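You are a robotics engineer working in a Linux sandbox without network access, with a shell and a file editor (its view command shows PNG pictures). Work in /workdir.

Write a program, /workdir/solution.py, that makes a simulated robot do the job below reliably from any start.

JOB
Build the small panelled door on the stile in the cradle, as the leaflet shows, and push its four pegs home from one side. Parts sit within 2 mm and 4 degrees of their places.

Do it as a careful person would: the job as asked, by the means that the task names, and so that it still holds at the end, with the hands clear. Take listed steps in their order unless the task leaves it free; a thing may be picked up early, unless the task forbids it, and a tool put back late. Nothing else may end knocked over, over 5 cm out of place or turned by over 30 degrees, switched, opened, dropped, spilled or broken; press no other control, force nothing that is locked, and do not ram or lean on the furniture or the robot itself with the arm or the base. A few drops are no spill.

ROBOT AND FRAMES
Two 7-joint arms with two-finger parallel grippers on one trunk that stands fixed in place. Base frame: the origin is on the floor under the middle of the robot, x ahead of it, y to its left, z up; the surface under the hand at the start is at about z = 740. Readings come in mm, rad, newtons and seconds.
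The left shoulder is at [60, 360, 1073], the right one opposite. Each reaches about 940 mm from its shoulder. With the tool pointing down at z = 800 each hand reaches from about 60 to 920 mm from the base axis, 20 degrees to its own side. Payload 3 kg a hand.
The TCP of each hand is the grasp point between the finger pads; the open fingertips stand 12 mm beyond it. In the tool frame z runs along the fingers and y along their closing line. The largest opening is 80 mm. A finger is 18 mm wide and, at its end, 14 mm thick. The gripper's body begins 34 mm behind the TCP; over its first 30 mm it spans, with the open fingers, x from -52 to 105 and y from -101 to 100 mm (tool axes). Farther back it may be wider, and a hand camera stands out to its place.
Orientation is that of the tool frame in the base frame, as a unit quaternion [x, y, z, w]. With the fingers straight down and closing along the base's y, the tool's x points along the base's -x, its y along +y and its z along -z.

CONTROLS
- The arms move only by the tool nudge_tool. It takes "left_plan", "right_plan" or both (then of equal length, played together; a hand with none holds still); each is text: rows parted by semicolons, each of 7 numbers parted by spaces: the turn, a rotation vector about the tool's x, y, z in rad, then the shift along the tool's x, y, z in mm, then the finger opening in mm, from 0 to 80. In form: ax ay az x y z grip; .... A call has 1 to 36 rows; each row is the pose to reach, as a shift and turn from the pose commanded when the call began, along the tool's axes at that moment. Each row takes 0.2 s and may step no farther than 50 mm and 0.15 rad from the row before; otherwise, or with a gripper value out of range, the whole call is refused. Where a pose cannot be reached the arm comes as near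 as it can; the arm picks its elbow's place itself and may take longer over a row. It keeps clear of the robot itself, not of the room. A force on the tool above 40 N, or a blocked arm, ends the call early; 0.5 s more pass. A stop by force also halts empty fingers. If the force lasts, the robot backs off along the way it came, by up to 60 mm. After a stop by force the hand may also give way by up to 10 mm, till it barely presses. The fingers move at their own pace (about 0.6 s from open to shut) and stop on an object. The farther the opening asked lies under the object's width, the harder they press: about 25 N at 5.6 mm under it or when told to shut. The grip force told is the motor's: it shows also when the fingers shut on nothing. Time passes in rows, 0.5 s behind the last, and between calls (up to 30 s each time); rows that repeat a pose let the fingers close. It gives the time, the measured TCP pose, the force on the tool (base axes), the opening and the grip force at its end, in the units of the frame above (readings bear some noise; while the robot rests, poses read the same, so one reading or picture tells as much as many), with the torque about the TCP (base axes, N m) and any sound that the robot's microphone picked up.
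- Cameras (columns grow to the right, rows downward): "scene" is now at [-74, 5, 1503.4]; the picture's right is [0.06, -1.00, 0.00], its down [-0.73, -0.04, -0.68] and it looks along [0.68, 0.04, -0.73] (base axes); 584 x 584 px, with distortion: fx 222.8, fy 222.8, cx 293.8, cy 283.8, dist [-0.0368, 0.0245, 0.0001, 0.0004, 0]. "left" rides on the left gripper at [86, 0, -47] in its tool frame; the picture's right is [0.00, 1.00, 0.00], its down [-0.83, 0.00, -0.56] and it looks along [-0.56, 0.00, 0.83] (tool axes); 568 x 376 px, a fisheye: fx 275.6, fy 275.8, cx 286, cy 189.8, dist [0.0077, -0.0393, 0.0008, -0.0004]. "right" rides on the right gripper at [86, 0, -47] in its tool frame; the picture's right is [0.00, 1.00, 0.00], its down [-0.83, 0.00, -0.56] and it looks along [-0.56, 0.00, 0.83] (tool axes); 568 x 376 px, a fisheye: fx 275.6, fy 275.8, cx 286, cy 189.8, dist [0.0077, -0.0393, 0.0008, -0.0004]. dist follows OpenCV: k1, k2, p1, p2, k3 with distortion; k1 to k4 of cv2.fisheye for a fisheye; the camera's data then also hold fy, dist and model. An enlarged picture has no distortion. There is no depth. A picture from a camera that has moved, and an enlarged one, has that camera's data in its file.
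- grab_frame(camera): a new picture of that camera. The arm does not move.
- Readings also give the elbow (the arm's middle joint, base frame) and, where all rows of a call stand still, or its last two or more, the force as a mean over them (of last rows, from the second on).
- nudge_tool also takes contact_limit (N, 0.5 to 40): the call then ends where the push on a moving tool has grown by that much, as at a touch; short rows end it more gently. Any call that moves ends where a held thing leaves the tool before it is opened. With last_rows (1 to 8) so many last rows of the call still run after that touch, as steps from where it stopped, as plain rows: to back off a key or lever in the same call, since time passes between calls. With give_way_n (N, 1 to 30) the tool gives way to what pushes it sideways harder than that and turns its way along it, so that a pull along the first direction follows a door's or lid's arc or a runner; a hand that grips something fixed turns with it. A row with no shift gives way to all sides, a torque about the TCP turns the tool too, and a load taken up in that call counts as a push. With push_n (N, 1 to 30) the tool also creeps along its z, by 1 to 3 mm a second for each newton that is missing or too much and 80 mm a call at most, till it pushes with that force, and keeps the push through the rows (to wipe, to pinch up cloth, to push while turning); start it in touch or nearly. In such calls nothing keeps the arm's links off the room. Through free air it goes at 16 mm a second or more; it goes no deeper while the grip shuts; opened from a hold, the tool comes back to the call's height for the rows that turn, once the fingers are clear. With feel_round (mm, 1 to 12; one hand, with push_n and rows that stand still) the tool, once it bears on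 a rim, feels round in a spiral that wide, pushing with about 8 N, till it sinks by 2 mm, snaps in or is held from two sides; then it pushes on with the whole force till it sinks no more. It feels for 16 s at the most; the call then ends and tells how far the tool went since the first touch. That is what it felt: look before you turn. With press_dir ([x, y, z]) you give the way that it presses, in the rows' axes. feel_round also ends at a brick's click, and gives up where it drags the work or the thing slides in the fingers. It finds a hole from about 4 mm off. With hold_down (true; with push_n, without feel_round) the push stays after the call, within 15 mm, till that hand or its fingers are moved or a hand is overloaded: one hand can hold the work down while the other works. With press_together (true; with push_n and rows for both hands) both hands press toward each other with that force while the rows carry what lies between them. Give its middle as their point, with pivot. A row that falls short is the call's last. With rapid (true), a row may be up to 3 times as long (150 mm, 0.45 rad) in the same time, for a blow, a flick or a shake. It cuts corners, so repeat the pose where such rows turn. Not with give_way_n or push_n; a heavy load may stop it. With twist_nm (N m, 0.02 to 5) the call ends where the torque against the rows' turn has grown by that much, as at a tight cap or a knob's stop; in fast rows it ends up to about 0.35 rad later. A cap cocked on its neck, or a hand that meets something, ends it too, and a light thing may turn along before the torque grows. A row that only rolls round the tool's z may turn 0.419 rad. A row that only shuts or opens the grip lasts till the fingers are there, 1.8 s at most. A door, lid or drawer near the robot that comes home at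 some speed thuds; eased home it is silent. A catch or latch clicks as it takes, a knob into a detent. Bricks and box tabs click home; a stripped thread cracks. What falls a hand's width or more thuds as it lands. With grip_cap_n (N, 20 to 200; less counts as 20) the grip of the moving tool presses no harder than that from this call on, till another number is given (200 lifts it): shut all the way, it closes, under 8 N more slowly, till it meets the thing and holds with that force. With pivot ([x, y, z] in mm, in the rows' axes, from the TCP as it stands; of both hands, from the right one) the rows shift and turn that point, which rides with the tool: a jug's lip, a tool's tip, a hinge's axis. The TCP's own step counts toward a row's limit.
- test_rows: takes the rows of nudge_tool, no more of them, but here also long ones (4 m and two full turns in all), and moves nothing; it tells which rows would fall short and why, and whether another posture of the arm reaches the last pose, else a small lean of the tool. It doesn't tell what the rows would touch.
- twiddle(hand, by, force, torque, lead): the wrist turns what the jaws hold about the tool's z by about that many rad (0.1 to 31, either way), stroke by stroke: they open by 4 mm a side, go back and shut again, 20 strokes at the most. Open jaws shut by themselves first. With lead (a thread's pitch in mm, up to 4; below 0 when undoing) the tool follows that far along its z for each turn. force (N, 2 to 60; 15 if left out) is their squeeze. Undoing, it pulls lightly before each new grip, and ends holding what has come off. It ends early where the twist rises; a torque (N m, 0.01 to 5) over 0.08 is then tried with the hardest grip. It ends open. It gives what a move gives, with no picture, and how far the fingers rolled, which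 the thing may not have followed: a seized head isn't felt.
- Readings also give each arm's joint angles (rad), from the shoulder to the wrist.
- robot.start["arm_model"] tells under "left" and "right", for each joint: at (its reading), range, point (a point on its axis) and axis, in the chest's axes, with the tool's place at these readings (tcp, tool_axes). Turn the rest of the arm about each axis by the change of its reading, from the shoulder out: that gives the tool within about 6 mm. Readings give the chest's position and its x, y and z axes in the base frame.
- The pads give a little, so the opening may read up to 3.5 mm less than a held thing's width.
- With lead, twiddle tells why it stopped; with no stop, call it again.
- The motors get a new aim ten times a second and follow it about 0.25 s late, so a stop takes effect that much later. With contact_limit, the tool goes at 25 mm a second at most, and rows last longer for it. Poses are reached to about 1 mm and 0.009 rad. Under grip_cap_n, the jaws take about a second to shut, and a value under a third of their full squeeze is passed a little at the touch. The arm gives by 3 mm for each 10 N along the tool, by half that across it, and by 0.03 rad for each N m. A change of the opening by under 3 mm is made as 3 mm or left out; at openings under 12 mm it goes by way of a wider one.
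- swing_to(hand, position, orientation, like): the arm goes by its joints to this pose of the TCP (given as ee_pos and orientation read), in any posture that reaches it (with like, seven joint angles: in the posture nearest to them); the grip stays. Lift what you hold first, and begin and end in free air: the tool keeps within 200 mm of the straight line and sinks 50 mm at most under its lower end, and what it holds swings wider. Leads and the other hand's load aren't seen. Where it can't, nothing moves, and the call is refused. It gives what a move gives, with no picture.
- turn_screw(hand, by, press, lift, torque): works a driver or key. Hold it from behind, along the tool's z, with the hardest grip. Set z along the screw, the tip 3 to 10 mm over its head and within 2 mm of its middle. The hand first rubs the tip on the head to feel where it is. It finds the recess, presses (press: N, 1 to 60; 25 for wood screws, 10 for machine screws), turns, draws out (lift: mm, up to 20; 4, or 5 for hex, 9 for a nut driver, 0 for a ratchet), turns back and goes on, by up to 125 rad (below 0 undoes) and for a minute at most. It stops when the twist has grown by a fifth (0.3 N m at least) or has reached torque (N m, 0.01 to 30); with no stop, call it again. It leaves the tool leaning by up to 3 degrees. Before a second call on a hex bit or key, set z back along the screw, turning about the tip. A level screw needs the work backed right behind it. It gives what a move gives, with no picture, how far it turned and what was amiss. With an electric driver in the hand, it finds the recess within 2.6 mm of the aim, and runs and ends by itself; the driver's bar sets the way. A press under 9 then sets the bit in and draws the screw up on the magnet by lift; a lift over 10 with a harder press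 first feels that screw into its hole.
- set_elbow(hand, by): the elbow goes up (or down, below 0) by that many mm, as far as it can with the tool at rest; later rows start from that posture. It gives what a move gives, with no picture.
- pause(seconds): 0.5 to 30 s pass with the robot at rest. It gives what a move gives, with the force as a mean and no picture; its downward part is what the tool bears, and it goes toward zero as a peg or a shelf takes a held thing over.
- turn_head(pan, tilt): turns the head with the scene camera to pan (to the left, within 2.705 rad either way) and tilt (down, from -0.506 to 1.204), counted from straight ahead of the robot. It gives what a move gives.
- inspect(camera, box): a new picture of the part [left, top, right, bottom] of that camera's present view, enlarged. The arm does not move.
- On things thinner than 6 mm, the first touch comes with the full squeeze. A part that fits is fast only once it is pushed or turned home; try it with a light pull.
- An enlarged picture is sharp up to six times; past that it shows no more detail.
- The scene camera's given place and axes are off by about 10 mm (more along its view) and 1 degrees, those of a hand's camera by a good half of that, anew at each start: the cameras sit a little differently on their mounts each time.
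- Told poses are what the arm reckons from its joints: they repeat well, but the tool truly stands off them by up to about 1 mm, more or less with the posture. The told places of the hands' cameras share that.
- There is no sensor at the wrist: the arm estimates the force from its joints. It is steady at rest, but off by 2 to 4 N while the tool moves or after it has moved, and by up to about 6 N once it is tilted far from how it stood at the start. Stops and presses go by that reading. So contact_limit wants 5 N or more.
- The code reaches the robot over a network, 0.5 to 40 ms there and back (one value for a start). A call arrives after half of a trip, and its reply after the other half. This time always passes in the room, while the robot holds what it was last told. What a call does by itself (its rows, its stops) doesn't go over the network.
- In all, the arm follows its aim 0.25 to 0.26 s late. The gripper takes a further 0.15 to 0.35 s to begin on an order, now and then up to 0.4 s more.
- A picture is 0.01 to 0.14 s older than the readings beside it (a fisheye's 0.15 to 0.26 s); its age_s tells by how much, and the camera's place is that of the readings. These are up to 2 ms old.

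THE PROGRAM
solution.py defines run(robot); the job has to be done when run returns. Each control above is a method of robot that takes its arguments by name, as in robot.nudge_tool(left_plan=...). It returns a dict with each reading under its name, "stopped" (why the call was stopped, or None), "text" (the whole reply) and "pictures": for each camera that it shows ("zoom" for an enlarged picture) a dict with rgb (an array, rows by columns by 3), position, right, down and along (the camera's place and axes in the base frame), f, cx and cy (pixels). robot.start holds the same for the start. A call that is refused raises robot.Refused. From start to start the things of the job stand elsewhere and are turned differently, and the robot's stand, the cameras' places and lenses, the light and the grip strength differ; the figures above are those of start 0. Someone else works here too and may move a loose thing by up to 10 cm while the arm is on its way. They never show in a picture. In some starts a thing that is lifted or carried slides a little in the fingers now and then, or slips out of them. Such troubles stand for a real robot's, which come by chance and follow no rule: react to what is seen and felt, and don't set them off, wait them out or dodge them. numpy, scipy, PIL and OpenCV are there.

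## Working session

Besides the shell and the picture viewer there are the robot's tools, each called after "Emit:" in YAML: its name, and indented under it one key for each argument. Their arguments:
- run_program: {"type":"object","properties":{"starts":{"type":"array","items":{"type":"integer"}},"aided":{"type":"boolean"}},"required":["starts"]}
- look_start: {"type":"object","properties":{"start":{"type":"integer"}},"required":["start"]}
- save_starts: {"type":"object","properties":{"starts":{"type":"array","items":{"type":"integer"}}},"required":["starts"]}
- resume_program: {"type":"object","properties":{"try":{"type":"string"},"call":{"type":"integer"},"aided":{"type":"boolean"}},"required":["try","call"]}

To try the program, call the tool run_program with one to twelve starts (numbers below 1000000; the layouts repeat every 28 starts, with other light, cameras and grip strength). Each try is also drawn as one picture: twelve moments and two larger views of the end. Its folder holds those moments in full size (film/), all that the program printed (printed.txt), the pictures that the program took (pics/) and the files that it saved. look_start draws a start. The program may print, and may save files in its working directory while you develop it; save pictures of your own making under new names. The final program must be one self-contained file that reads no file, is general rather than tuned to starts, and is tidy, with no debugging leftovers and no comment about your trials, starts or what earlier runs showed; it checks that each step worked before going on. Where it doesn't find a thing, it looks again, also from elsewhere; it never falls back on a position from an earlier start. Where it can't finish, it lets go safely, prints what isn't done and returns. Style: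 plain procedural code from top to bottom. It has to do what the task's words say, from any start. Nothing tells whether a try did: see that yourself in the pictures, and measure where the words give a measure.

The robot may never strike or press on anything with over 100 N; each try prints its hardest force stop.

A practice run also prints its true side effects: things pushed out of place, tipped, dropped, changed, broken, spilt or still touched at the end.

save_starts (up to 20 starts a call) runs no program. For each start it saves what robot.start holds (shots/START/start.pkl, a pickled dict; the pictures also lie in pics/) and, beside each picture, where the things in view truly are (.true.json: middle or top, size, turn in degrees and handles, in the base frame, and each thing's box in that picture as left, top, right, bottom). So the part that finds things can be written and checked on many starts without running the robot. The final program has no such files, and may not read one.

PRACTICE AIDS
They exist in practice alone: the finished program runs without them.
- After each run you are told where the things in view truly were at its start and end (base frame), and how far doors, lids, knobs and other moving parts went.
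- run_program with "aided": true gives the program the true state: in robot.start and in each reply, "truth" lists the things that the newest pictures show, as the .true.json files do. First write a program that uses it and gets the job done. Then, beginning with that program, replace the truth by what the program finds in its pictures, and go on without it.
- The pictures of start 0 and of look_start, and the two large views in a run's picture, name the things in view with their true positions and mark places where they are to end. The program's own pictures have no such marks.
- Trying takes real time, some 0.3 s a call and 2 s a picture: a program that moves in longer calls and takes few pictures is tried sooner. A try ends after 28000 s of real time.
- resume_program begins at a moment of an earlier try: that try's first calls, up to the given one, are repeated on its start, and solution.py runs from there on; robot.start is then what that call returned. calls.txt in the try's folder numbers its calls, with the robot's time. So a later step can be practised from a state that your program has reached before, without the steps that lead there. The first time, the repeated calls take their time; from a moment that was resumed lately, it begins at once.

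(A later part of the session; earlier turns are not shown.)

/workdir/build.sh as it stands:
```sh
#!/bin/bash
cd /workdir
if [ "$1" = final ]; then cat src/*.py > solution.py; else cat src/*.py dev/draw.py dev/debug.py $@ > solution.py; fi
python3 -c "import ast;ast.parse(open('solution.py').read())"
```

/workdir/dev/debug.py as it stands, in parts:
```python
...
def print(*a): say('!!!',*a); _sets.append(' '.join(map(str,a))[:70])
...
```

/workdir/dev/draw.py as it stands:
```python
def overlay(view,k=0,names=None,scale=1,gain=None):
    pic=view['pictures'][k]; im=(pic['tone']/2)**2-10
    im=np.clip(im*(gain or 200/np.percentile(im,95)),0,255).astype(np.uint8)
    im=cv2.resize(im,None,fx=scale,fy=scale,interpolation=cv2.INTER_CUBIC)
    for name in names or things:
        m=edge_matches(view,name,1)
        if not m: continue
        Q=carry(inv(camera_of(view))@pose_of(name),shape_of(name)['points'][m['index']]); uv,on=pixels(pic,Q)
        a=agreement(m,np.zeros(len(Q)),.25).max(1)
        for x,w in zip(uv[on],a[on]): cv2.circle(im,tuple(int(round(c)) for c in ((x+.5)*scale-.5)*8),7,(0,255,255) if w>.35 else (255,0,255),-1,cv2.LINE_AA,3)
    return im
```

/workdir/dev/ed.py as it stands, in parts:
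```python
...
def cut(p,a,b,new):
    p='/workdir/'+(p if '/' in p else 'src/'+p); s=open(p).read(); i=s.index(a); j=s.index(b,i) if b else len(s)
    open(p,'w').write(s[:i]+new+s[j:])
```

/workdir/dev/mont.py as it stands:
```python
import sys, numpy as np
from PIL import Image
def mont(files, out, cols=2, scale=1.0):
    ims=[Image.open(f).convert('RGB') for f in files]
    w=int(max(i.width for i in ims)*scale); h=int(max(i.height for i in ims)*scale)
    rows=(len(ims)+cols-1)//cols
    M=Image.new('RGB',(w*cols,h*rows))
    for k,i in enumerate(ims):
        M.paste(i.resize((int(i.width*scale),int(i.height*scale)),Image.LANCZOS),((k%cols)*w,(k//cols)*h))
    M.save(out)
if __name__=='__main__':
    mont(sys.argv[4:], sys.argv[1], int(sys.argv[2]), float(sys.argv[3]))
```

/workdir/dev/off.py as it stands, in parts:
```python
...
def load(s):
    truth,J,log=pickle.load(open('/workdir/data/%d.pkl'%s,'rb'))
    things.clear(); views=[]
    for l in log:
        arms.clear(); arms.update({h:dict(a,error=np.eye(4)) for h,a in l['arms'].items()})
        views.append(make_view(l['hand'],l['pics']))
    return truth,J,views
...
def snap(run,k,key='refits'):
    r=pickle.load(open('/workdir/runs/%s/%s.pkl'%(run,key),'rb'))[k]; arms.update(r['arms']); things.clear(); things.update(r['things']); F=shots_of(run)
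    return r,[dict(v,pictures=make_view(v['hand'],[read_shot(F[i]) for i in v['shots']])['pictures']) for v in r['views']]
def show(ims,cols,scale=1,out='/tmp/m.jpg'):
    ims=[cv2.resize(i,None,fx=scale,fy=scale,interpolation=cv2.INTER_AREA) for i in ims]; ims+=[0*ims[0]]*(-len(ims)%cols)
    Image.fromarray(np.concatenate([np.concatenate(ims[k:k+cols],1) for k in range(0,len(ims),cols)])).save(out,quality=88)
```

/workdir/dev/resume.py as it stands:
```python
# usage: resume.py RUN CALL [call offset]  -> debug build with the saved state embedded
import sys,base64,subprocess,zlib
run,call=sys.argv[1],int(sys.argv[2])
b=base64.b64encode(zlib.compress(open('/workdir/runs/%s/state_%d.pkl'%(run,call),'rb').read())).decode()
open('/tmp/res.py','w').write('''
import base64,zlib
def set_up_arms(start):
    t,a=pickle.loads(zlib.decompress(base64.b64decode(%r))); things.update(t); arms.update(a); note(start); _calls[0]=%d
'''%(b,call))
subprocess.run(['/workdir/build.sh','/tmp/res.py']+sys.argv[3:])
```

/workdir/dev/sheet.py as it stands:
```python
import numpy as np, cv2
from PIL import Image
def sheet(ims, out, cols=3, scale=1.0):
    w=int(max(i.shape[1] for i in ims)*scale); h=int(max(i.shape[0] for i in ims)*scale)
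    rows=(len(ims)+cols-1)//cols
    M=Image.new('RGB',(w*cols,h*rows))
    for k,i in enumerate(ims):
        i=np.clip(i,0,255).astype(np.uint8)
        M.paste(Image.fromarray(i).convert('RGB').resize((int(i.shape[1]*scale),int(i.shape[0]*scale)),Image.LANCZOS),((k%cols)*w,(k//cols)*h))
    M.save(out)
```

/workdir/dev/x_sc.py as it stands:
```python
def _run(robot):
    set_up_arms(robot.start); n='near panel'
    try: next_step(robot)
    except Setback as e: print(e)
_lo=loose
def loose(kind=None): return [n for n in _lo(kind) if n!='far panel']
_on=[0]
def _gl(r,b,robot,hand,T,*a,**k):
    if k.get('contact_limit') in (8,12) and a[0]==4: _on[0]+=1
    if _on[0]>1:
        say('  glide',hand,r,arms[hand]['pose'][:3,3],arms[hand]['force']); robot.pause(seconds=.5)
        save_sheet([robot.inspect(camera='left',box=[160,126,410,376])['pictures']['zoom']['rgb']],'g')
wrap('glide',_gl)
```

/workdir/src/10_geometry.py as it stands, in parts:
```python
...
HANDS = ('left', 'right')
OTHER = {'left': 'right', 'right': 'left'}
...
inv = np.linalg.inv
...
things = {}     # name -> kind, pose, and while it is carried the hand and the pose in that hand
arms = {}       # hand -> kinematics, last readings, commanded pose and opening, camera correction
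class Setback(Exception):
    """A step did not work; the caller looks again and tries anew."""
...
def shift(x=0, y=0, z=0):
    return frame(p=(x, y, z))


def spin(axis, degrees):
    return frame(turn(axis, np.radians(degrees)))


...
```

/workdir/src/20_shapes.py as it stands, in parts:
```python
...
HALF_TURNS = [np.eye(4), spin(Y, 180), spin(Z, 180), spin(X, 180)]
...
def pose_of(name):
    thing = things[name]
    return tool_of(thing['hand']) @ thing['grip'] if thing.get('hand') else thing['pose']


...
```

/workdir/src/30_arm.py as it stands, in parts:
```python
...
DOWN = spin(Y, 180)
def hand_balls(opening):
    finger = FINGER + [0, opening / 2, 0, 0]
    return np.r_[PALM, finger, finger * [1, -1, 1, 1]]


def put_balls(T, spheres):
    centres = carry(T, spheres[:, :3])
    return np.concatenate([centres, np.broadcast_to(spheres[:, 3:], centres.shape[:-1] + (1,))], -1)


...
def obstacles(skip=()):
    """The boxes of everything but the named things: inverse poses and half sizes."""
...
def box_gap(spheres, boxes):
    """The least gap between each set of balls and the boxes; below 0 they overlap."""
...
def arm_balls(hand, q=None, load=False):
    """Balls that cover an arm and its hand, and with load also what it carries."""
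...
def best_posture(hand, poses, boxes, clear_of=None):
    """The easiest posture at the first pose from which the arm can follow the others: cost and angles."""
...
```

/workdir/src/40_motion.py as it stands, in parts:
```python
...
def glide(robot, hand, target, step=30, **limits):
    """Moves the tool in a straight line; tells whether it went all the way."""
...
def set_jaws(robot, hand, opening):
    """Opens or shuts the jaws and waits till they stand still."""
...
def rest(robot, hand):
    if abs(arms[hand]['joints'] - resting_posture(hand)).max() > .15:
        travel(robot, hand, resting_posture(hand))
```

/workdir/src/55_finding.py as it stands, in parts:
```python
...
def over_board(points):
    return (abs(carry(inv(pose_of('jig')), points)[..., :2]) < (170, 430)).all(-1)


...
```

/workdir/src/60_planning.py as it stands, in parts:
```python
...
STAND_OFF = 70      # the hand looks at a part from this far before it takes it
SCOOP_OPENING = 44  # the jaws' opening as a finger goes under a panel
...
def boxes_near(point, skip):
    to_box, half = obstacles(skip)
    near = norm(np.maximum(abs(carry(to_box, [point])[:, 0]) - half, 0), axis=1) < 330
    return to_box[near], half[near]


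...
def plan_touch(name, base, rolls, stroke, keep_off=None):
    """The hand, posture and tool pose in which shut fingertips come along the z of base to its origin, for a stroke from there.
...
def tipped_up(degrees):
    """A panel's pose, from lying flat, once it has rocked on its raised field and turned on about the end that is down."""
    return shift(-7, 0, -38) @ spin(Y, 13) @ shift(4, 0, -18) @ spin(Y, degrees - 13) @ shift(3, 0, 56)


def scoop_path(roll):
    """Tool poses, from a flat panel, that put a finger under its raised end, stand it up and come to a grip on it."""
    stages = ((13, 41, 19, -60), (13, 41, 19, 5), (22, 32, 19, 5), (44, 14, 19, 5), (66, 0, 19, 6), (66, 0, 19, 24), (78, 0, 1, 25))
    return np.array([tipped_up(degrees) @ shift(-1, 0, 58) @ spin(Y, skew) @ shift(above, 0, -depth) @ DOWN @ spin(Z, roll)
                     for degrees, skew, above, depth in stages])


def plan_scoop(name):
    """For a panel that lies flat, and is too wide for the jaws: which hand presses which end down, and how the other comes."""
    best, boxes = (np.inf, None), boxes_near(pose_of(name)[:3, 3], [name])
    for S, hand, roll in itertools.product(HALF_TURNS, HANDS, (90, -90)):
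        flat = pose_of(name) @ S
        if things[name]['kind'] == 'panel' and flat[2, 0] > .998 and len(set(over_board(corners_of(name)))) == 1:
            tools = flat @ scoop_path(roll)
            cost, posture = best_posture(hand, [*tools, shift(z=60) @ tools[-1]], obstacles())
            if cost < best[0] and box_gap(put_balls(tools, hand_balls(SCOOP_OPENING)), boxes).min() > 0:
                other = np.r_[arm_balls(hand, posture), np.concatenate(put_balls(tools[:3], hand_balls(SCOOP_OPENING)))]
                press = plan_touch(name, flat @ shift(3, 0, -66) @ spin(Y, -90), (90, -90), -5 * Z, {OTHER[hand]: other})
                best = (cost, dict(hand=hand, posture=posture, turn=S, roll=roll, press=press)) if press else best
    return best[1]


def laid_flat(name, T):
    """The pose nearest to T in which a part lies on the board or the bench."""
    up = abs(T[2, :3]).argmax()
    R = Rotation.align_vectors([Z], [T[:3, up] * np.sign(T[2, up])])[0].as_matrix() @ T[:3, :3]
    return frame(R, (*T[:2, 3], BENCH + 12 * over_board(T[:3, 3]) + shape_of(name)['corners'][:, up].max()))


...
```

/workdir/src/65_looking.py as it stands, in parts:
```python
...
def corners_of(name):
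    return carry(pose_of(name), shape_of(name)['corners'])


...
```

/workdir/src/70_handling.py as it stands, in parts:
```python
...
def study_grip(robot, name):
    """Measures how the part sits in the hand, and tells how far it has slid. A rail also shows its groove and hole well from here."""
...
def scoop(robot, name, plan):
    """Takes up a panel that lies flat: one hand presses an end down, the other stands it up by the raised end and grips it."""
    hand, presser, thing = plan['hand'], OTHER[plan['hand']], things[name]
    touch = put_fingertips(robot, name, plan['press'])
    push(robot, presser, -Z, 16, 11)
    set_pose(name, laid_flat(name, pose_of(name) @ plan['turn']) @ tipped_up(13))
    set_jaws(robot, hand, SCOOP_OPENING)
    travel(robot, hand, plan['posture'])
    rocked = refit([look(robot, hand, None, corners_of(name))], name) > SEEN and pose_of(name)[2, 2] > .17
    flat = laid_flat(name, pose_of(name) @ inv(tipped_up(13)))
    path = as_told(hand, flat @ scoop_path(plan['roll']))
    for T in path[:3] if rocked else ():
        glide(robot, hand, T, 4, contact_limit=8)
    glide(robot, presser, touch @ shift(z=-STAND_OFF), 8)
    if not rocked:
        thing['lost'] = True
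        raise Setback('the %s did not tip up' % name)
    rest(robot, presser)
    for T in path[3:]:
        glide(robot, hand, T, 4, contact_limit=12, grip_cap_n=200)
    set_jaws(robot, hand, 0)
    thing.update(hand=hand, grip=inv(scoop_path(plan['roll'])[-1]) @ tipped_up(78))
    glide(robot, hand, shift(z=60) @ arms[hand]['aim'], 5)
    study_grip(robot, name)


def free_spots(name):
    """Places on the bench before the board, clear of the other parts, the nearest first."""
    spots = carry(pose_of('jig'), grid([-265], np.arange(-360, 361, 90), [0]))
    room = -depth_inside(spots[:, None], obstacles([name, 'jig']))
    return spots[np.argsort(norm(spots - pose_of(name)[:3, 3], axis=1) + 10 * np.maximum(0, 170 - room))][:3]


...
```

View /tmp/m.jpg

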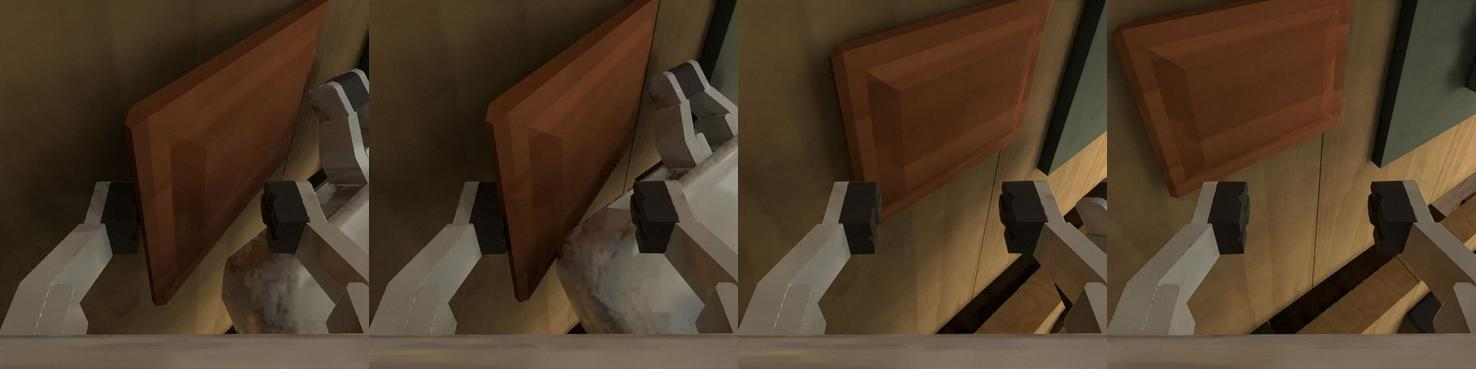

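```bash
cd /workdir && python3 - <<'E'
exec(open('/workdir/dev/ed.py').read())
cut('60_planning.py','def scoop_path','def laid_flat','''def scoop_path(roll):
    """Tool poses, from a flat panel, that put a finger under its raised end, lift that, reach in for a grip and stand the panel up."""
    stages = ((13, 41, 19, -60), (13, 41, 19, 5), (27, 27, 19, 5), (28, 26, 22, 24), (56, 0, 1, 30))
    return np.array([tipped_up(degrees) @ shift(-1, 0, 58) @ spin(Y, skew) @ shift(above, 0, -depth) @ DOWN @ spin(Z, roll)
                     for degrees, skew, above, depth in stages])


def plan_scoop(name):
    """For a panel that lies flat, and is too wide for the jaws: which hand presses which end down, and how the other comes."""
    best, boxes = (np.inf, None), boxes_near(pose_of(name)[:3, 3], [name])
    for S, hand, roll, side in itertools.product(HALF_TURNS, HANDS, (90, -90), (-35, 35)):
        flat = pose_of(name) @ S
        if things[name]['kind'] == 'panel' and flat[2, 0] > .998 and len(set(over_board(corners_of(name)))) == 1:
            tools = flat @ scoop_path(roll)
            cost, posture = best_posture(hand, [*tools, shift(z=60) @ tools[-1]], obstacles())
            if cost < best[0] and box_gap(put_balls(tools, hand_balls(SCOOP_OPENING)), boxes).min() > 0:
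                other = np.r_[arm_balls(hand, posture), np.concatenate(put_balls(tools[:-1], hand_balls(SCOOP_OPENING)))]
                press = plan_touch(name, flat @ shift(3, side, -66) @ spin(Y, -90), (90, -90), -5 * Z, {OTHER[hand]: other})
                best = (cost, dict(hand=hand, posture=posture, turn=S, roll=roll, press=press)) if press else best
    return best[1]


''')
cut('70_handling.py','    for T in path[:3] if rocked','def free_spots','''    for T in path[:-1] if rocked else ():
        glide(robot, hand, T, 4, contact_limit=8, grip_cap_n=20)
    set_jaws(robot, hand, 0)
    glide(robot, presser, touch @ shift(z=-STAND_OFF), 8)
    if arms[hand]['gap'] < 2.5:
        thing['lost'] = True
        glide(robot, hand, shift(z=60) @ arms[hand]['aim'])
        raise Setback('the %s did not tip up into the jaws' % name)
    rest(robot, presser)
    thing.update(hand=hand, grip=inv(scoop_path(plan['roll'])[-1]) @ tipped_up(56))
    glide(robot, hand, path[-1], 6)
    glide(robot, hand, shift(z=60) @ path[-1], 5, grip_cap_n=200)
    study_grip(robot, name)


''')
E
python3 dev/resume.py 059_start71 537 dev/x_sc.py && echo ok
```

```text
ok
```

Emit:
resume_program:
  try: "059_start71"
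  call: 537

```text
start 71: the program ran to its end; ended at 843 s after 46 calls; force stops 0; side effects: panel door panel0 is still touched; picture: runs/064_start71/film.png
truly, at the start (base frame, mm): end rail middle [772.0, 462.0, 763.0], turned 11.0 degrees; end rail middle [858.0, 316.0, 763.0], turned -160.0 degrees; middle rail middle [764.0, 262.0, 763.0], turned -24.0 degrees; raised panel middle [820.0, -210.0, 812.0], turned -90.0 degrees; raised panel middle [895.0, -210.0, 812.0], turned -90.0 degrees; grooved stile middle [672.0, 90.0, 772.0], turned -90.0 degrees; door peg middle [723.0, -155.0, 792.0], turned -90.0 degrees; door peg middle [723.0, -195.0, 792.0], turned -90.0 degrees; door peg middle [723.0, -235.0, 792.0], turned -90.0 degrees; door peg middle [723.0, -275.0, 792.0], turned -90.0 degrees; grooved stile middle [790.0, 80.0, 796.0], turned -90.0 degrees; door jig board middle [790.0, 80.0, 772.0], turned -90.0 degrees
truly, at the end (base frame, mm): end rail middle [790.0, 206.0, 868.0], turned -90.0 degrees; end rail middle [790.0, -46.0, 868.0], turned 90.0 degrees; middle rail middle [790.0, 80.0, 868.0], turned -89.0 degrees; raised panel middle [524.0, -229.0, 844.0], turned -89.0 degrees; raised panel middle [895.0, -210.0, 812.0], turned -90.0 degrees; grooved stile middle [672.0, 90.0, 772.0], turned -90.0 degrees; door peg middle [723.0, -155.0, 792.0], turned -92.0 degrees; door peg middle [723.0, -195.0, 792.0], turned -91.0 degrees; door peg middle [723.0, -236.0, 792.0], turned -90.0 degrees; door peg middle [723.0, -275.0, 792.0], turned -90.0 degrees; grooved stile middle [790.0, 80.0, 796.0], turned -90.0 degrees; door jig board middle [790.0, 80.0, 772.0], turned -90.0 degrees
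fitted 3 proud [0.0, 0.1, 0.2] [] 0
```

```bash
cd /workdir && cat runs/064_start71/log.txt | cut -c1-190; python3 dev/mont.py /tmp/m.jpg 6 0.45 runs/064_start71/v00[3-8]_g.jpg
```

```text
[   0 537] --- step
[   1 537] scoop near panel right 90 [ 496.69 -227.11  746.84] [-1. -0.] [ 0.01 -0.25 -0.97]
[   4 540]  gap left 0.0
[  10 546]  refit v1 near panel score 0.62 n [527] moved [-0.2 -0.1 -0.1  0.1 -0.  -0.1] at [ 496.6 -227.   746.7] views [0.53] [2.4]
[  13 548]  push left asked 16.0 went 9.9 limit 11 False F [0.5 0.5 1.9]
[  22 556]  refit v2 near panel score 0.59 n [395] moved [-0.1 -0.1 -0.7  0.4 -1.1  0. ] at [ 499.8 -227.1  755.1] views [0.47] [3.8]
[  26 558]   glide right True [ 458.3 -226.   774.1] [-2.6 -1.8  2. ]
[  29 561]   glide right True [ 468.1 -225.6  800.1] [-2.8 -2.1  1.4]
[  32 564]   glide right True [ 482.6 -225.3  788.8] [-2.6 -1.1  2.9]
[  36 568]  gap right 21.7
[  38 569]   glide left True [ 560.8 -177.4  831.3] [-0.8 -0.1 -0.9]
[  47 575]   glide right True [ 506.2 -225.3  812.7] [-4.5 -0.8  4.2]
[  53 578]   glide right True [ 505.8 -225.4  870.5] [-1.3 -1.9  1. ]
[  58 583]  refit v9 near panel score 0.83 n [272] moved [-2.4 -3.  -3.5 -0.2 -0.6 -0.1] at [ 524.7 -229.2  843.4] views [0.59] [0.5] gap 13.9
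[  58 583] end; robot time 54
```

View /tmp/m.jpg

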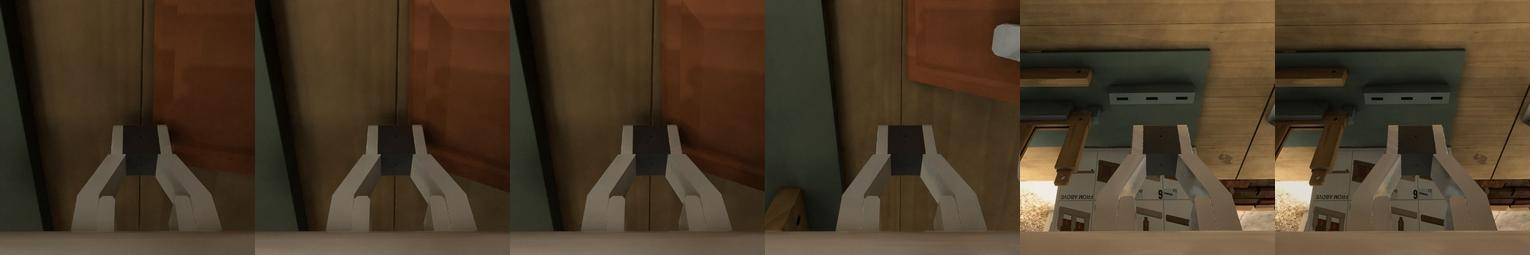

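```bash
cd /workdir && cp -r src keep/src_065 && ./build.sh
```

```text
(no output)
```

Emit:
run_program:
  starts: [79,81,83,84,85,86,87,93,97,98,99,105]

```text
start 79: the program ran to its end; ended at 835 s after 736 calls; force stops 0; side effects: none; picture: runs/065_start79/film.png
truly, at the start (base frame, mm): end rail middle [791.0, 157.0, 786.0], turned -83.0 degrees; end rail middle [658.0, 348.0, 763.0], turned -79.0 degrees; middle rail middle [810.0, 298.0, 763.0], turned -16.0 degrees; raised panel middle [820.0, -360.0, 812.0], turned -90.0 degrees; raised panel middle [895.0, -360.0, 812.0], turned -90.0 degrees; grooved stile middle [672.0, -60.0, 772.0], turned -90.0 degrees; door peg middle [723.0, -305.0, 792.0], turned -90.0 degrees; door peg middle [723.0, -345.0, 792.0], turned -90.0 degrees; door peg middle [723.0, -385.0, 792.0], turned -90.0 degrees; door peg middle [723.0, -425.0, 792.0], turned -90.0 degrees; grooved stile middle [790.0, -70.0, 796.0], turned -90.0 degrees; door jig board middle [790.0, -70.0, 772.0], turned -90.0 degrees
truly, at the end (base frame, mm): end rail middle [790.0, 56.0, 868.0], turned -90.0 degrees; end rail middle [791.0, -196.0, 868.0], turned 90.0 degrees; middle rail middle [790.0, -70.0, 868.0], turned -90.0 degrees; raised panel middle [791.0, -133.0, 868.0], turned -90.0 degrees; raised panel middle [790.0, -7.0, 868.0], turned 90.0 degrees; grooved stile middle [791.0, -69.0, 940.0], turned 90.0 degrees; door peg middle [782.0, -196.0, 801.0], turned -88.0 degrees; door peg middle [782.0, 56.0, 935.0], turned -86.0 degrees; door peg middle [783.0, -195.0, 935.0], turned -88.0 degrees; door peg middle [782.0, 57.0, 801.0], turned -89.0 degrees; grooved stile middle [790.0, -70.0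, 796.0], turned -90.0 degrees
fitted 10 proud [0.5, 0.3, 0.2, 0.3, 0.7, 0.0, 0.4, 0.0, 0.0, 0.0] ['the grooves of the rail 2 do not suit this joint', 'the door is built and pegged'] 2

start 81: the program ran to its end; ended at 967 s after 821 calls; force stops 0; side effects: none; picture: runs/065_start81/film.png
truly, at the start (base frame, mm): end rail middle [769.0, 203.0, 763.0], turned -179.0 degrees; end rail middle [847.0, 218.0, 763.0], turned -1.0 degrees; middle rail middle [773.0, 305.0, 783.0], turned 89.0 degrees; raised panel middle [820.0, -360.0, 812.0], turned -90.0 degrees; raised panel middle [895.0, -360.0, 812.0], turned -90.0 degrees; grooved stile middle [672.0, -60.0, 772.0], turned -90.0 degrees; door peg middle [723.0, -305.0, 792.0], turned -90.0 degrees; door peg middle [723.0, -345.0, 792.0], turned -90.0 degrees; door peg middle [723.0, -385.0, 792.0], turned -90.0 degrees; door peg middle [723.0, -425.0, 792.0], turned -90.0 degrees; grooved stile middle [790.0, -70.0, 796.0], turned -90.0 degrees; door jig board middle [790.0, -70.0, 772.0], turned -90.0 degrees
truly, at the end (base frame, mm): end rail middle [790.0, 56.0, 868.0], turned -90.0 degrees; end rail middle [791.0, -196.0, 868.0], turned 90.0 degrees; middle rail middle [790.0, -70.0, 868.0], turned 90.0 degrees; raised panel middle [791.0, -133.0, 868.0], turned -90.0 degrees; raised panel middle [790.0, -7.0, 868.0], turned 90.0 degrees; grooved stile middle [791.0, -69.0, 940.0], turned 90.0 degrees; door peg middle [783.0, -196.0, 801.0], turned -90.0 degrees; door peg middle [782.0, 56.0, 935.0], turned -86.0 degrees; door peg middle [783.0, -195.0, 935.0], turned -88.0 degrees; door peg middle [782.0, 56.0, 801.0], turned -91.0 degrees; grooved stile middle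 [790.0, -70.0, 796.0], turned -90.0 degrees
fitted 10 proud [0.6, 0.3, 0.9, 0.0, 0.9, 0.0, 0.3, 0.5, 0.3, 0.0] ['the grooves of the rail 3 do not suit this joint', 'the door is built and pegged'] 2

start 83: the program ran to its end; ended at 979 s after 815 calls; force stops 0; side effects: none; picture: runs/065_start83/film.png
truly, at the start (base frame, mm): end rail middle [773.0, 323.0, 785.0], turned 1.0 degrees; end rail middle [837.0, 265.0, 763.0], turned 14.0 degrees; middle rail middle [794.0, 344.0, 763.0], turned -24.0 degrees; raised panel middle [820.0, -310.0, 812.0], turned -90.0 degrees; raised panel middle [895.0, -310.0, 812.0], turned -90.0 degrees; grooved stile middle [672.0, -10.0, 772.0], turned -90.0 degrees; door peg middle [723.0, -255.0, 792.0], turned -90.0 degrees; door peg middle [723.0, -295.0, 792.0], turned -90.0 degrees; door peg middle [723.0, -335.0, 792.0], turned -90.0 degrees; door peg middle [723.0, -375.0, 792.0], turned -90.0 degrees; grooved stile middle [790.0, -20.0, 796.0], turned -90.0 degrees; door jig board middle [790.0, -20.0, 772.0], turned -90.0 degrees
truly, at the end (base frame, mm): end rail middle [790.0, -147.0, 868.0], turned 90.0 degrees; end rail middle [791.0, 106.0, 868.0], turned -90.0 degrees; middle rail middle [790.0, -21.0, 868.0], turned -90.0 degrees; raised panel middle [791.0, -84.0, 868.0], turned -90.0 degrees; raised panel middle [791.0, 42.0, 868.0], turned 90.0 degrees; grooved stile middle [791.0, -21.0, 940.0], turned 90.0 degrees; door peg middle [782.0, 105.0, 801.0], turned -85.0 degrees; door peg middle [782.0, -146.0, 801.0], turned -90.0 degrees; door peg middle [783.0, -147.0, 935.0], turned -88.0 degrees; door peg middle [783.0, 106.0, 935.0], turned -88.0 degrees; grooved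 stile middle [790.0, -20.0, 796.0], turned -90.0 degrees
fitted 10 proud [0.7, 0.5, 1.3, 0.8, 0.4, 0.1, 0.9, 0.0, 0.1, 0.0] ['the rail 2 sticks to another rail', 'the door is built and pegged'] 2

start 84: the program ran to its end; ended at 845 s after 741 calls; force stops 0; side effects: none; picture: runs/065_start84/film.png
truly, at the start (base frame, mm): end rail middle [745.0, 291.0, 805.0], turned 106.0 degrees; end rail middle [743.0, 408.0, 763.0], turned 54.0 degrees; middle rail middle [718.0, 248.0, 795.0], turned -82.0 degrees; raised panel middle [820.0, -310.0, 812.0], turned -90.0 degrees; raised panel middle [895.0, -310.0, 812.0], turned -90.0 degrees; grooved stile middle [672.0, -10.0, 772.0], turned -90.0 degrees; door peg middle [723.0, -255.0, 792.0], turned -90.0 degrees; door peg middle [723.0, -295.0, 792.0], turned -90.0 degrees; door peg middle [723.0, -335.0, 792.0], turned -90.0 degrees; door peg middle [723.0, -375.0, 792.0], turned -90.0 degrees; grooved stile middle [790.0, -20.0, 796.0], turned -90.0 degrees; door jig board middle [790.0, -20.0, 772.0], turned -90.0 degrees
truly, at the end (base frame, mm): end rail middle [791.0, -146.0, 868.0], turned 90.0 degrees; end rail middle [790.0, 106.0, 868.0], turned -90.0 degrees; middle rail middle [790.0, -20.0, 868.0], turned 90.0 degrees; raised panel middle [791.0, -84.0, 868.0], turned -90.0 degrees; raised panel middle [791.0, 43.0, 868.0], turned -90.0 degrees; grooved stile middle [791.0, -21.0, 940.0], turned 90.0 degrees; door peg middle [782.0, 106.0, 801.0], turned -88.0 degrees; door peg middle [782.0, -146.0, 801.0], turned -90.0 degrees; door peg middle [783.0, -147.0, 935.0], turned -88.0 degrees; door peg middle [783.0, 105.0, 935.0], turned -85.0 degrees; grooved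 stile middle [790.0, -20.0, 796.0], turned -90.0 degrees
fitted 10 proud [0.6, 0.4, 0.3, 0.6, 0.5, 0.2, 0.6, 0.0, 0.0, 0.0] ['the door is built and pegged'] 1

start 85: the simulator could not run this start; take another

start 86: the program ran to its end; ended at 638 s after 513 calls; force stops 0; side effects: none; picture: runs/065_start86/film.png
truly, at the start (base frame, mm): end rail middle [740.0, 420.0, 760.0], turned 97.0 degrees; end rail middle [823.0, 357.0, 763.0], turned 122.0 degrees; middle rail middle [799.0, 216.0, 763.0], turned -40.0 degrees; raised panel middle [820.0, -310.0, 812.0], turned -90.0 degrees; raised panel middle [895.0, -310.0, 812.0], turned -90.0 degrees; grooved stile middle [672.0, -10.0, 772.0], turned -90.0 degrees; door peg middle [723.0, -255.0, 792.0], turned -90.0 degrees; door peg middle [723.0, -295.0, 792.0], turned -90.0 degrees; door peg middle [723.0, -335.0, 792.0], turned -90.0 degrees; door peg middle [723.0, -375.0, 792.0], turned -90.0 degrees; grooved stile middle [790.0, -20.0, 796.0], turned -90.0 degrees
truly, at the end (base frame, mm): end rail middle [789.0, 106.0, 868.0], turned -90.0 degrees; end rail middle [791.0, -146.0, 868.0], turned 90.0 degrees; middle rail middle [790.0, -20.0, 868.0], turned 90.0 degrees; raised panel middle [790.0, -83.0, 868.0], turned -89.0 degrees; raised panel middle [769.0, -275.0, 789.0], turned 180.0 degrees; grooved stile middle [672.0, -10.0, 772.0], turned -90.0 degrees; door peg middle [723.0, -255.0, 792.0], turned -90.0 degrees; door peg middle [723.0, -295.0, 792.0], turned -90.0 degrees; door peg middle [723.0, -335.0, 792.0], turned -90.0 degrees; door peg middle [723.0, -375.0, 792.0], turned -90.0 degrees; grooved stile middle [790.0, -20.0,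 796.0], turned -90.0 degrees
fitted 4 proud [0.4, 0.1, 0.4, 0.3] ['the far panel slipped out of the jaws', 'there is no grip on the panel', 'there is no grip on the panel', 'there is no grip on the panel', 'there is no grip on the panel', 'not in place: left panel, top stile, lower left peg, lower right peg, '] 9

start 87: the program ran to its end; ended at 868 s after 762 calls; force stops 0; side effects: none; picture: runs/065_start87/film.png
truly, at the start (base frame, mm): end rail middle [832.0, 176.0, 763.0], turned -62.0 degrees; end rail middle [648.0, 413.0, 760.0], turned -121.0 degrees; middle rail middle [846.0, 282.0, 763.0], turned 87.0 degrees; raised panel middle [820.0, -360.0, 812.0], turned -90.0 degrees; raised panel middle [895.0, -360.0, 812.0], turned -90.0 degrees; grooved stile middle [672.0, -60.0, 772.0], turned -90.0 degrees; door peg middle [723.0, -305.0, 792.0], turned -90.0 degrees; door peg middle [723.0, -345.0, 792.0], turned -90.0 degrees; door peg middle [723.0, -385.0, 792.0], turned -90.0 degrees; door peg middle [723.0, -425.0, 792.0], turned -90.0 degrees; grooved stile middle [790.0, -70.0, 796.0], turned -90.0 degrees; plywood panel middle [530.0, -950.0, 812.0], turned -88.0 degrees
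truly, at the end (base frame, mm): end rail middle [790.0, -196.0, 868.0], turned 90.0 degrees; end rail middle [790.0, 56.0, 868.0], turned -90.0 degrees; middle rail middle [790.0, -70.0, 868.0], turned -90.0 degrees; raised panel middle [791.0, -132.0, 868.0], turned -90.0 degrees; raised panel middle [790.0, -6.0, 868.0], turned 90.0 degrees; grooved stile middle [791.0, -70.0, 940.0], turned 90.0 degrees; door peg middle [782.0, -196.0, 801.0], turned -90.0 degrees; door peg middle [783.0, -196.0, 935.0], turned -88.0 degrees; door peg middle [783.0, 56.0, 935.0], turned -88.0 degrees; door peg middle [782.0, 57.0, 801.0], turned -91.0 degrees; grooved stile middle [790.0, -70.0, 796.0], turned -90.0 degrees
fitted 10 proud [0.7, 0.5, 0.5, 0.2, 0.2, 0.7, 0.7, 0.0, 0.0, 0.1] ['the door is built and pegged'] 1

start 93: the program ran to its end; ended at 999 s after 834 calls; force stops 0; side effects: none; picture: runs/065_start93/film.png
truly, at the start (base frame, mm): end rail middle [844.0, 324.0, 763.0], turned -166.0 degrees; end rail middle [753.0, 423.0, 759.0], turned 102.0 degrees; middle rail middle [793.0, 262.0, 763.0], turned -17.0 degrees; raised panel middle [820.0, -310.0, 812.0], turned -90.0 degrees; raised panel middle [895.0, -310.0, 812.0], turned -90.0 degrees; grooved stile middle [672.0, -10.0, 772.0], turned -90.0 degrees; door peg middle [723.0, -255.0, 792.0], turned -90.0 degrees; door peg middle [723.0, -295.0, 792.0], turned -90.0 degrees; door peg middle [723.0, -335.0, 792.0], turned -90.0 degrees; door peg middle [723.0, -375.0, 792.0], turned -90.0 degrees; grooved stile middle [790.0, -20.0, 796.0], turned -90.0 degrees; door jig board middle [790.0, -20.0, 772.0], turned -90.0 degrees
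truly, at the end (base frame, mm): end rail middle [791.0, -146.0, 868.0], turned 90.0 degrees; end rail middle [791.0, 105.0, 868.0], turned -90.0 degrees; middle rail middle [791.0, -21.0, 868.0], turned -90.0 degrees; raised panel middle [791.0, -84.0, 868.0], turned -90.0 degrees; raised panel middle [791.0, 42.0, 868.0], turned 90.0 degrees; grooved stile middle [791.0, -20.0, 940.0], turned 90.0 degrees; door peg middle [783.0, 106.0, 801.0], turned -83.0 degrees; door peg middle [782.0, -146.0, 801.0], turned -89.0 degrees; door peg middle [783.0, -146.0, 935.0], turned -89.0 degrees; door peg middle [783.0, 105.0, 935.0], turned -85.0 degrees; grooved stile middle [790.0, -20.0, 796.0], turned -90.0 degrees
fitted 10 proud [0.6, 1.0, 0.2, 0.6, 0.6, 0.4, 0.7, 0.0, 0.0, 0.0] ['the rail 2 sticks to another rail', 'the right arm stopped on its way: stopped (right hand): the held thing', 'the rail 3 slipped out of the jaws', 'the door is built and pegged'] 4

start 97: the program ran to its end; ended at 863 s after 753 calls; force stops 0; side effects: none; picture: runs/065_start97/film.png
truly, at the start (base frame, mm): end rail middle [813.0, 453.0, 763.0], turned -45.0 degrees; end rail middle [775.0, 294.0, 782.0], turned -11.0 degrees; middle rail middle [856.0, 370.0, 763.0], turned 138.0 degrees; raised panel middle [820.0, -210.0, 812.0], turned -90.0 degrees; raised panel middle [895.0, -210.0, 812.0], turned -90.0 degrees; grooved stile middle [672.0, 90.0, 772.0], turned -90.0 degrees; door peg middle [723.0, -155.0, 792.0], turned -90.0 degrees; door peg middle [723.0, -195.0, 792.0], turned -90.0 degrees; door peg middle [723.0, -235.0, 792.0], turned -90.0 degrees; door peg middle [723.0, -275.0, 792.0], turned -90.0 degrees; grooved stile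 middle [790.0, 80.0, 796.0], turned -90.0 degrees; door jig board middle [790.0, 80.0, 772.0], turned -90.0 degrees
truly, at the end (base frame, mm): end rail middle [791.0, 206.0, 868.0], turned -90.0 degrees; end rail middle [791.0, -46.0, 868.0], turned 90.0 degrees; middle rail middle [791.0, 80.0, 868.0], turned -90.0 degrees; raised panel middle [790.0, 16.0, 868.0], turned -90.0 degrees; raised panel middle [790.0, 143.0, 868.0], turned 90.0 degrees; grooved stile middle [791.0, 80.0, 940.0], turned -90.0 degrees; door peg middle [782.0, -46.0, 801.0], turned -91.0 degrees; door peg middle [782.0, 206.0, 801.0], turned -90.0 degrees; door peg middle [783.0, 206.0, 935.0], turned -88.0 degrees; door peg middle [783.0, -46.0, 935.0], turned -88.0 degrees; grooved stile middle [790.0, 80.0, 796.0], turned -90.0 degrees
fitted 10 proud [0.6, 1.9, 0.4, 0.4, 0.5, 0.8, 0.5, 0.1, 0.0, 0.0] ['the far panel has moved', 'the door is built and pegged'] 2

start 98: the program ran to its end; ended at 188 s after 149 calls; force stops 0; side effects: none; picture: runs/065_start98/film.png
truly, at the start (base frame, mm): end rail middle [814.0, 297.0, 780.0], turned -44.0 degrees; end rail middle [730.0, 210.0, 836.0], turned -90.0 degrees; middle rail middle [779.0, 282.0, 763.0], turned -177.0 degrees; raised panel middle [820.0, -310.0, 812.0], turned -90.0 degrees; raised panel middle [895.0, -310.0, 812.0], turned -90.0 degrees; grooved stile middle [672.0, -10.0, 772.0], turned -90.0 degrees; door peg middle [723.0, -255.0, 792.0], turned -90.0 degrees; door peg middle [723.0, -295.0, 792.0], turned -90.0 degrees; door peg middle [723.0, -335.0, 792.0], turned -90.0 degrees; door peg middle [723.0, -375.0, 792.0], turned -90.0 degrees; grooved stile middle [790.0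, -20.0, 796.0], turned -90.0 degrees; door jig board middle [790.0, -20.0, 772.0], turned -90.0 degrees
truly, at the end (base frame, mm): end rail middle [525.0, 340.0, 751.0], turned 90.0 degrees; end rail middle [730.0, 210.0, 836.0], turned -90.0 degrees; middle rail middle [787.0, 283.0, 763.0], turned -177.0 degrees; raised panel middle [820.0, -310.0, 812.0], turned -90.0 degrees; raised panel middle [895.0, -310.0, 812.0], turned -90.0 degrees; grooved stile middle [672.0, -10.0, 772.0], turned -90.0 degrees; door peg middle [723.0, -255.0, 792.0], turned -90.0 degrees; door peg middle [723.0, -295.0, 792.0], turned -90.0 degrees; door peg middle [723.0, -335.0, 792.0], turned -90.0 degrees; door peg middle [723.0, -375.0, 792.0], turned -90.0 degrees; grooved stile middle [790.0, -20.0, 796.0], turned -90.0 degrees
fitted 0 proud [] ['the rail 3 was not seen to slide', 'the rail 3 was not seen to slide', 'the rail 3 was not seen to slide', 'the rail 3 was not seen to slide', 'not in place: middle rail, left end rail, right end rail, left panel, '] 5

start 99: the program ran to its end; ended at 1272 s after 1039 calls; force stops 0; side effects: none; picture: runs/065_start99/film.png
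truly, at the start (base frame, mm): end rail middle [772.0, 462.0, 763.0], turned 11.0 degrees; end rail middle [858.0, 316.0, 763.0], turned -160.0 degrees; middle rail middle [764.0, 262.0, 763.0], turned -24.0 degrees; raised panel middle [820.0, -210.0, 812.0], turned -90.0 degrees; raised panel middle [895.0, -210.0, 812.0], turned -90.0 degrees; grooved stile middle [672.0, 90.0, 772.0], turned -90.0 degrees; door peg middle [723.0, -155.0, 792.0], turned -90.0 degrees; door peg middle [723.0, -195.0, 792.0], turned -90.0 degrees; door peg middle [723.0, -235.0, 792.0], turned -90.0 degrees; door peg middle [723.0, -275.0, 792.0], turned -90.0 degrees; grooved stile middle [790.0, 80.0, 796.0], turned -90.0 degrees
truly, at the end (base frame, mm): end rail middle [790.0, 206.0, 868.0], turned -90.0 degrees; end rail middle [790.0, -46.0, 868.0], turned 90.0 degrees; middle rail middle [790.0, 80.0, 868.0], turned -90.0 degrees; raised panel middle [790.0, 16.0, 868.0], turned -90.0 degrees; raised panel middle [790.0, 143.0, 868.0], turned -90.0 degrees; grooved stile middle [790.0, 80.0, 940.0], turned -90.0 degrees; door peg middle [782.0, -47.0, 801.0], turned -90.0 degrees; door peg middle [782.0, 206.0, 801.0], turned -91.0 degrees; door peg middle [782.0, -46.0, 935.0], turned -88.0 degrees; door peg middle [783.0, 206.0, 935.0], turned -89.0 degrees; grooved stile middle [790.0, 80.0, 796.0], turned -90.0 degrees
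fitted 10 proud [0.6, 1.5, 0.0, 0.7, 0.2, 0.5, 0.0, 0.1, 0.4, 0.5] ['the near panel has slid in the jaws', 'the far panel slipped out of the jaws', 'the door is built and pegged'] 3

start 105: the program ran to its end; ended at 866 s after 751 calls; force stops 0; side effects: none; picture: runs/065_start105/film.png
truly, at the start (base frame, mm): end rail middle [849.0, 235.0, 777.0], turned -110.0 degrees; end rail middle [730.0, 210.0, 836.0], turned -90.0 degrees; middle rail middle [819.0, 282.0, 763.0], turned -32.0 degrees; raised panel middle [820.0, -310.0, 812.0], turned -90.0 degrees; raised panel middle [895.0, -310.0, 812.0], turned -90.0 degrees; grooved stile middle [672.0, -10.0, 772.0], turned -90.0 degrees; door peg middle [723.0, -255.0, 792.0], turned -90.0 degrees; door peg middle [723.0, -295.0, 792.0], turned -90.0 degrees; door peg middle [723.0, -335.0, 792.0], turned -90.0 degrees; door peg middle [723.0, -375.0, 792.0], turned -90.0 degrees; grooved stile middle [790.0, -20.0, 796.0], turned -90.0 degrees
truly, at the end (base frame, mm): end rail middle [790.0, -147.0, 868.0], turned 90.0 degrees; end rail middle [790.0, 105.0, 868.0], turned -90.0 degrees; middle rail middle [790.0, -21.0, 868.0], turned 90.0 degrees; raised panel middle [790.0, -83.0, 868.0], turned -90.0 degrees; raised panel middle [790.0, 42.0, 868.0], turned 90.0 degrees; grooved stile middle [790.0, -21.0, 940.0], turned 90.0 degrees; door peg middle [783.0, 106.0, 801.0], turned -88.0 degrees; door peg middle [782.0, -146.0, 801.0], turned -90.0 degrees; door peg middle [783.0, -147.0, 935.0], turned -88.0 degrees; door peg middle [782.0, 106.0, 935.0], turned -88.0 degrees; grooved stile middle [790.0, -20.0, 796.0], turned -90.0 degrees
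fitted 10 proud [0.7, 0.8, 0.2, 0.5, 0.4, 0.4, 0.7, 0.0, 0.0, 0.4] ['the door is built and pegged'] 1
```

```bash
cd /workdir && grep -n "far panel" runs/065_start86/log.txt | head -3; sed -n '/take far panel/,$p' runs/065_start86/log.txt | cut -c1-220 | head -30; echo; sed -n '/shove/,$p' runs/065_start98/log.txt | cut -c1-220 | head -24; echo;  sed -n '/take near panel/,/take top stile/p' runs/065_start99/log.txt | grep -v "refit\|push\|gap" | cut -c1-200
```

```text
75:[ 849 371] take far panel panel right w 14.0 skew 12 tcp in part [ 0. -8. 32.] z [-0. -0. -1.] from None
76:[ 854 377]  refit v26 far panel score 0.80 n [408] moved [-0.2 -0.   0.3  0.1 -0.1  0. ] at [ 895.4 -310.3  811.6] views [0.67] [0.6]
78:[ 871 387]  refit v27 far panel score 0.84 n [352] moved [-0.  -0.1 -2.8 -0.1 -0.5 -0.1] at [ 904.1 -310.7  875.8] views [0.6] [0.3] gap 13.9
[ 849 371] take far panel panel right w 14.0 skew 12 tcp in part [ 0. -8. 32.] z [-0. -0. -1.] from None
[ 854 377]  refit v26 far panel score 0.80 n [408] moved [-0.2 -0.   0.3  0.1 -0.1  0. ] at [ 895.4 -310.3  811.6] views [0.67] [0.6]
[ 861 381]  gap right 16.2
[ 871 387]  refit v27 far panel score 0.84 n [352] moved [-0.  -0.1 -2.8 -0.1 -0.5 -0.1] at [ 904.1 -310.7  875.8] views [0.6] [0.3] gap 13.9
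[ 877 389]    TEXT swing_to heard: thud
[ 877 389]    TEXT swing_to stopped (right hand): the held thing left the tool; the commanded pose is now the measured one
[ 877 389] !!! the right arm stopped on its way: stopped (right hand): the held thing left the tool; the commanded pose is now the measured one
[ 877 389] --- step
[ 879 390]  gap right 0.0
[ 879 390] !!! the far panel slipped out of the jaws
[ 879 390] --- step
[ 942 419]  pick_out far panel 0.60 [ 769.54 -275.82  790.07]
[ 943 419]  votes {}
[ 943 419] --- step
[ 944 419] !!! there is no grip on the panel
[ 944 419] --- step
[1021 450]  pick_out far panel 0.62 [ 769.49 -275.59  789.9 ]
[1021 450]  votes {}
[1021 450] --- step
[1023 450] !!! there is no grip on the panel
[1023 450] --- step
[1104 481]  pick_out far panel 0.62 [ 769.48 -275.56  789.91]
[1105 481]  votes {}
[1105 481] --- step
[1108 481] !!! there is no grip on the panel
[1108 481] --- step
[1193 512]  pick_out far panel 0.63 [ 769.39 -275.58  789.9 ]
[1194 512]  votes {}
[1194 512] --- step
[1196 512] !!! there is no grip on the panel

[ 398  97] shove rail 3 left True [24.96  1.37 -0.  ] [  0.     0.    -1.   779.72 281.97 786.44]
[ 400  98]  gap left 0.0
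[ 405 103]  refit v5 rail 3 score 0.77 n [431] moved [ 0.2  0.2  0.2 -0.1 -0.2 -0.1] at [779.9 281.8 763.3] views [0.65] [0.9]
[ 419 110]  refit v6 rail 3 score 0.77 n [382] moved [-0.   2.2  0.  -0.  -0.  -0.1] at [782.2 281.9 763.3] views [0.65] [0.7]
[ 419 110] !!! the rail 3 was not seen to slide
[ 419 110] --- step
[ 423 110] shove rail 3 left True [24.96  1.4  -0.  ] [  0.    0.   -1.  782.2 281.9 786.3]
[ 425 111]  gap left 0.0
[ 428 115]  refit v7 rail 3 score 0.78 n [442] moved [-0.1 -0.  -0.1  0.   0.   0.1] at [782.1 281.9 763.4] views [0.64] [0.4]
[ 442 122]  refit v8 rail 3 score 0.78 n [377] moved [ 0.1  1.9  0.1 -0.   0.  -0.1] at [784.  282.  763.2] views [0.66] [0.5]
[ 442 122] !!! the rail 3 was not seen to slide
[ 442 122] --- step
[ 446 122] shove rail 3 left True [24.96  1.4  -0.  ] [  0.     0.    -1.   784.06 281.99 786.23]
[ 447 123]  gap left 0.0
[ 451 127]  refit v9 rail 3 score 0.77 n [428] moved [-0.   0.1  0.1  0.  -0.   0.1] at [784.1 281.9 763.3] views [0.63] [0.5]
[ 464 134]  refit v10 rail 3 score 0.76 n [401] moved [-0.   0.6 -0.  -0.1  0.1  0.1] at [784.7 281.9 763.3] views [0.58] [1.3]
[ 464 134] !!! the rail 3 was not seen to slide
[ 464 134] --- step
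[ 467 134] shove rail 3 left True [24.96  1.44 -0.  ] [  0.     0.    -1.   784.66 281.93 786.28]
[ 469 135]  gap left 0.0
[ 474 139]  refit v11 rail 3 score 0.77 n [428] moved [ 0.   0.4  0.   0.  -0.  -0. ] at [785.1 281.9 763.3] views [0.54] [0.8]
[ 487 146]  refit v12 rail 3 score 0.78 n [381] moved [ 0.1  2.9 -0.1  0.1  0.  -0.1] at [788.  282.1 763.2] views [0.65] [0.8]
[ 487 146] !!! the rail 3 was not seen to slide
[ 491 149] !!! not in place: middle rail, left end rail, right end rail, left panel, right panel, top stile, lower left peg, lower right peg, upper left peg, upper right peg

[ 674 286] take near panel panel right w 14.0 skew 0 tcp in part [ 0.  -1.5 36.6] z [ 0.    0.5  -0.87] from None
[ 703 302] insert near panel right panel right short 0 z [ 0.01  0.48 -0.88]
[ 718 313] !!! the near panel has slid in the jaws
[ 718 313] --- step
[ 726 317] insert near panel right panel right short 8 z [ 0.    0.49 -0.87]
[ 798 351] SEATED near panel right panel [1.55 1.59 0.94] jig [789.89  79.77 739.72  -0.07]
[ 798 351] --- step
[ 801 353] take far panel panel right w 14.0 skew 12 tcp in part [ 0.   -8.78 31.9 ] z [ 0.    0.26 -0.97] from None
[ 818 365]    TEXT nudge_tool stopped in row 4 (right hand): the held thing left the tool; the commanded pose is now the measured one
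[ 823 369] !!! the far panel slipped out of the jaws
[ 823 369] --- step
[ 892 398]  pick_out far panel 0.55 
[ 969 428]  pick_out far panel 0.43 
[1061 459]  pick_out far panel 0.35 
[1150 490]  pick_out far panel 0.41 
[1232 523]  pick_out far panel 0.38 
[1310 553]  pick_out far panel 0.37 
[1392 583]  pick_out far panel 0.43 
[1465 615]  pick_out far panel 0.53 [ 894.88 -210.32  811.73]
[1466 615]  votes {}
[1466 615] --- step
[1466 615] take far panel panel right w 14.0 skew 12 tcp in part [  0.     8.78 -31.9 ] z [ 0.    0.26 -0.97] from None
[1508 637] take far panel panel left w 14.0 skew 0 tcp in part [  0. -22.  32.] z [ 0.02 -0.99 -0.15] from right
[1550 660] insert far panel left panel left short 0 z [-0. -0. -1.]
[1633 694] SEATED far panel left panel [0.53 0.42 0.51] jig [790.36  79.53 739.75  -0.07]
[1633 694] --- step
[1637 696] take top stile stile left w 22.0 skew 0 tcp in part [  0.  25. -11.] z [-0. -0. -1.] from None
```

```bash
cd /workdir && cat > /tmp/a.py <<'E'
exec(open('/workdir/dev/off.py').read())
r,views=snap('065_start86',-1,'finds')
t,ar=pickle.load(open('/workdir/runs/065_start86/state_512.pkl','rb')); things.update(t)
print(pose_of('far panel'))
show([overlay(v,0) for v in views[:3]],3,.9)
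E
python3 /tmp/a.py
```

```text
[[  -0.72    0.69   -0.    769.42]
 [   0.     -0.     -1.   -275.58]
 [  -0.69   -0.72    0.    789.86]
 [   0.      0.      0.      1.  ]]
```

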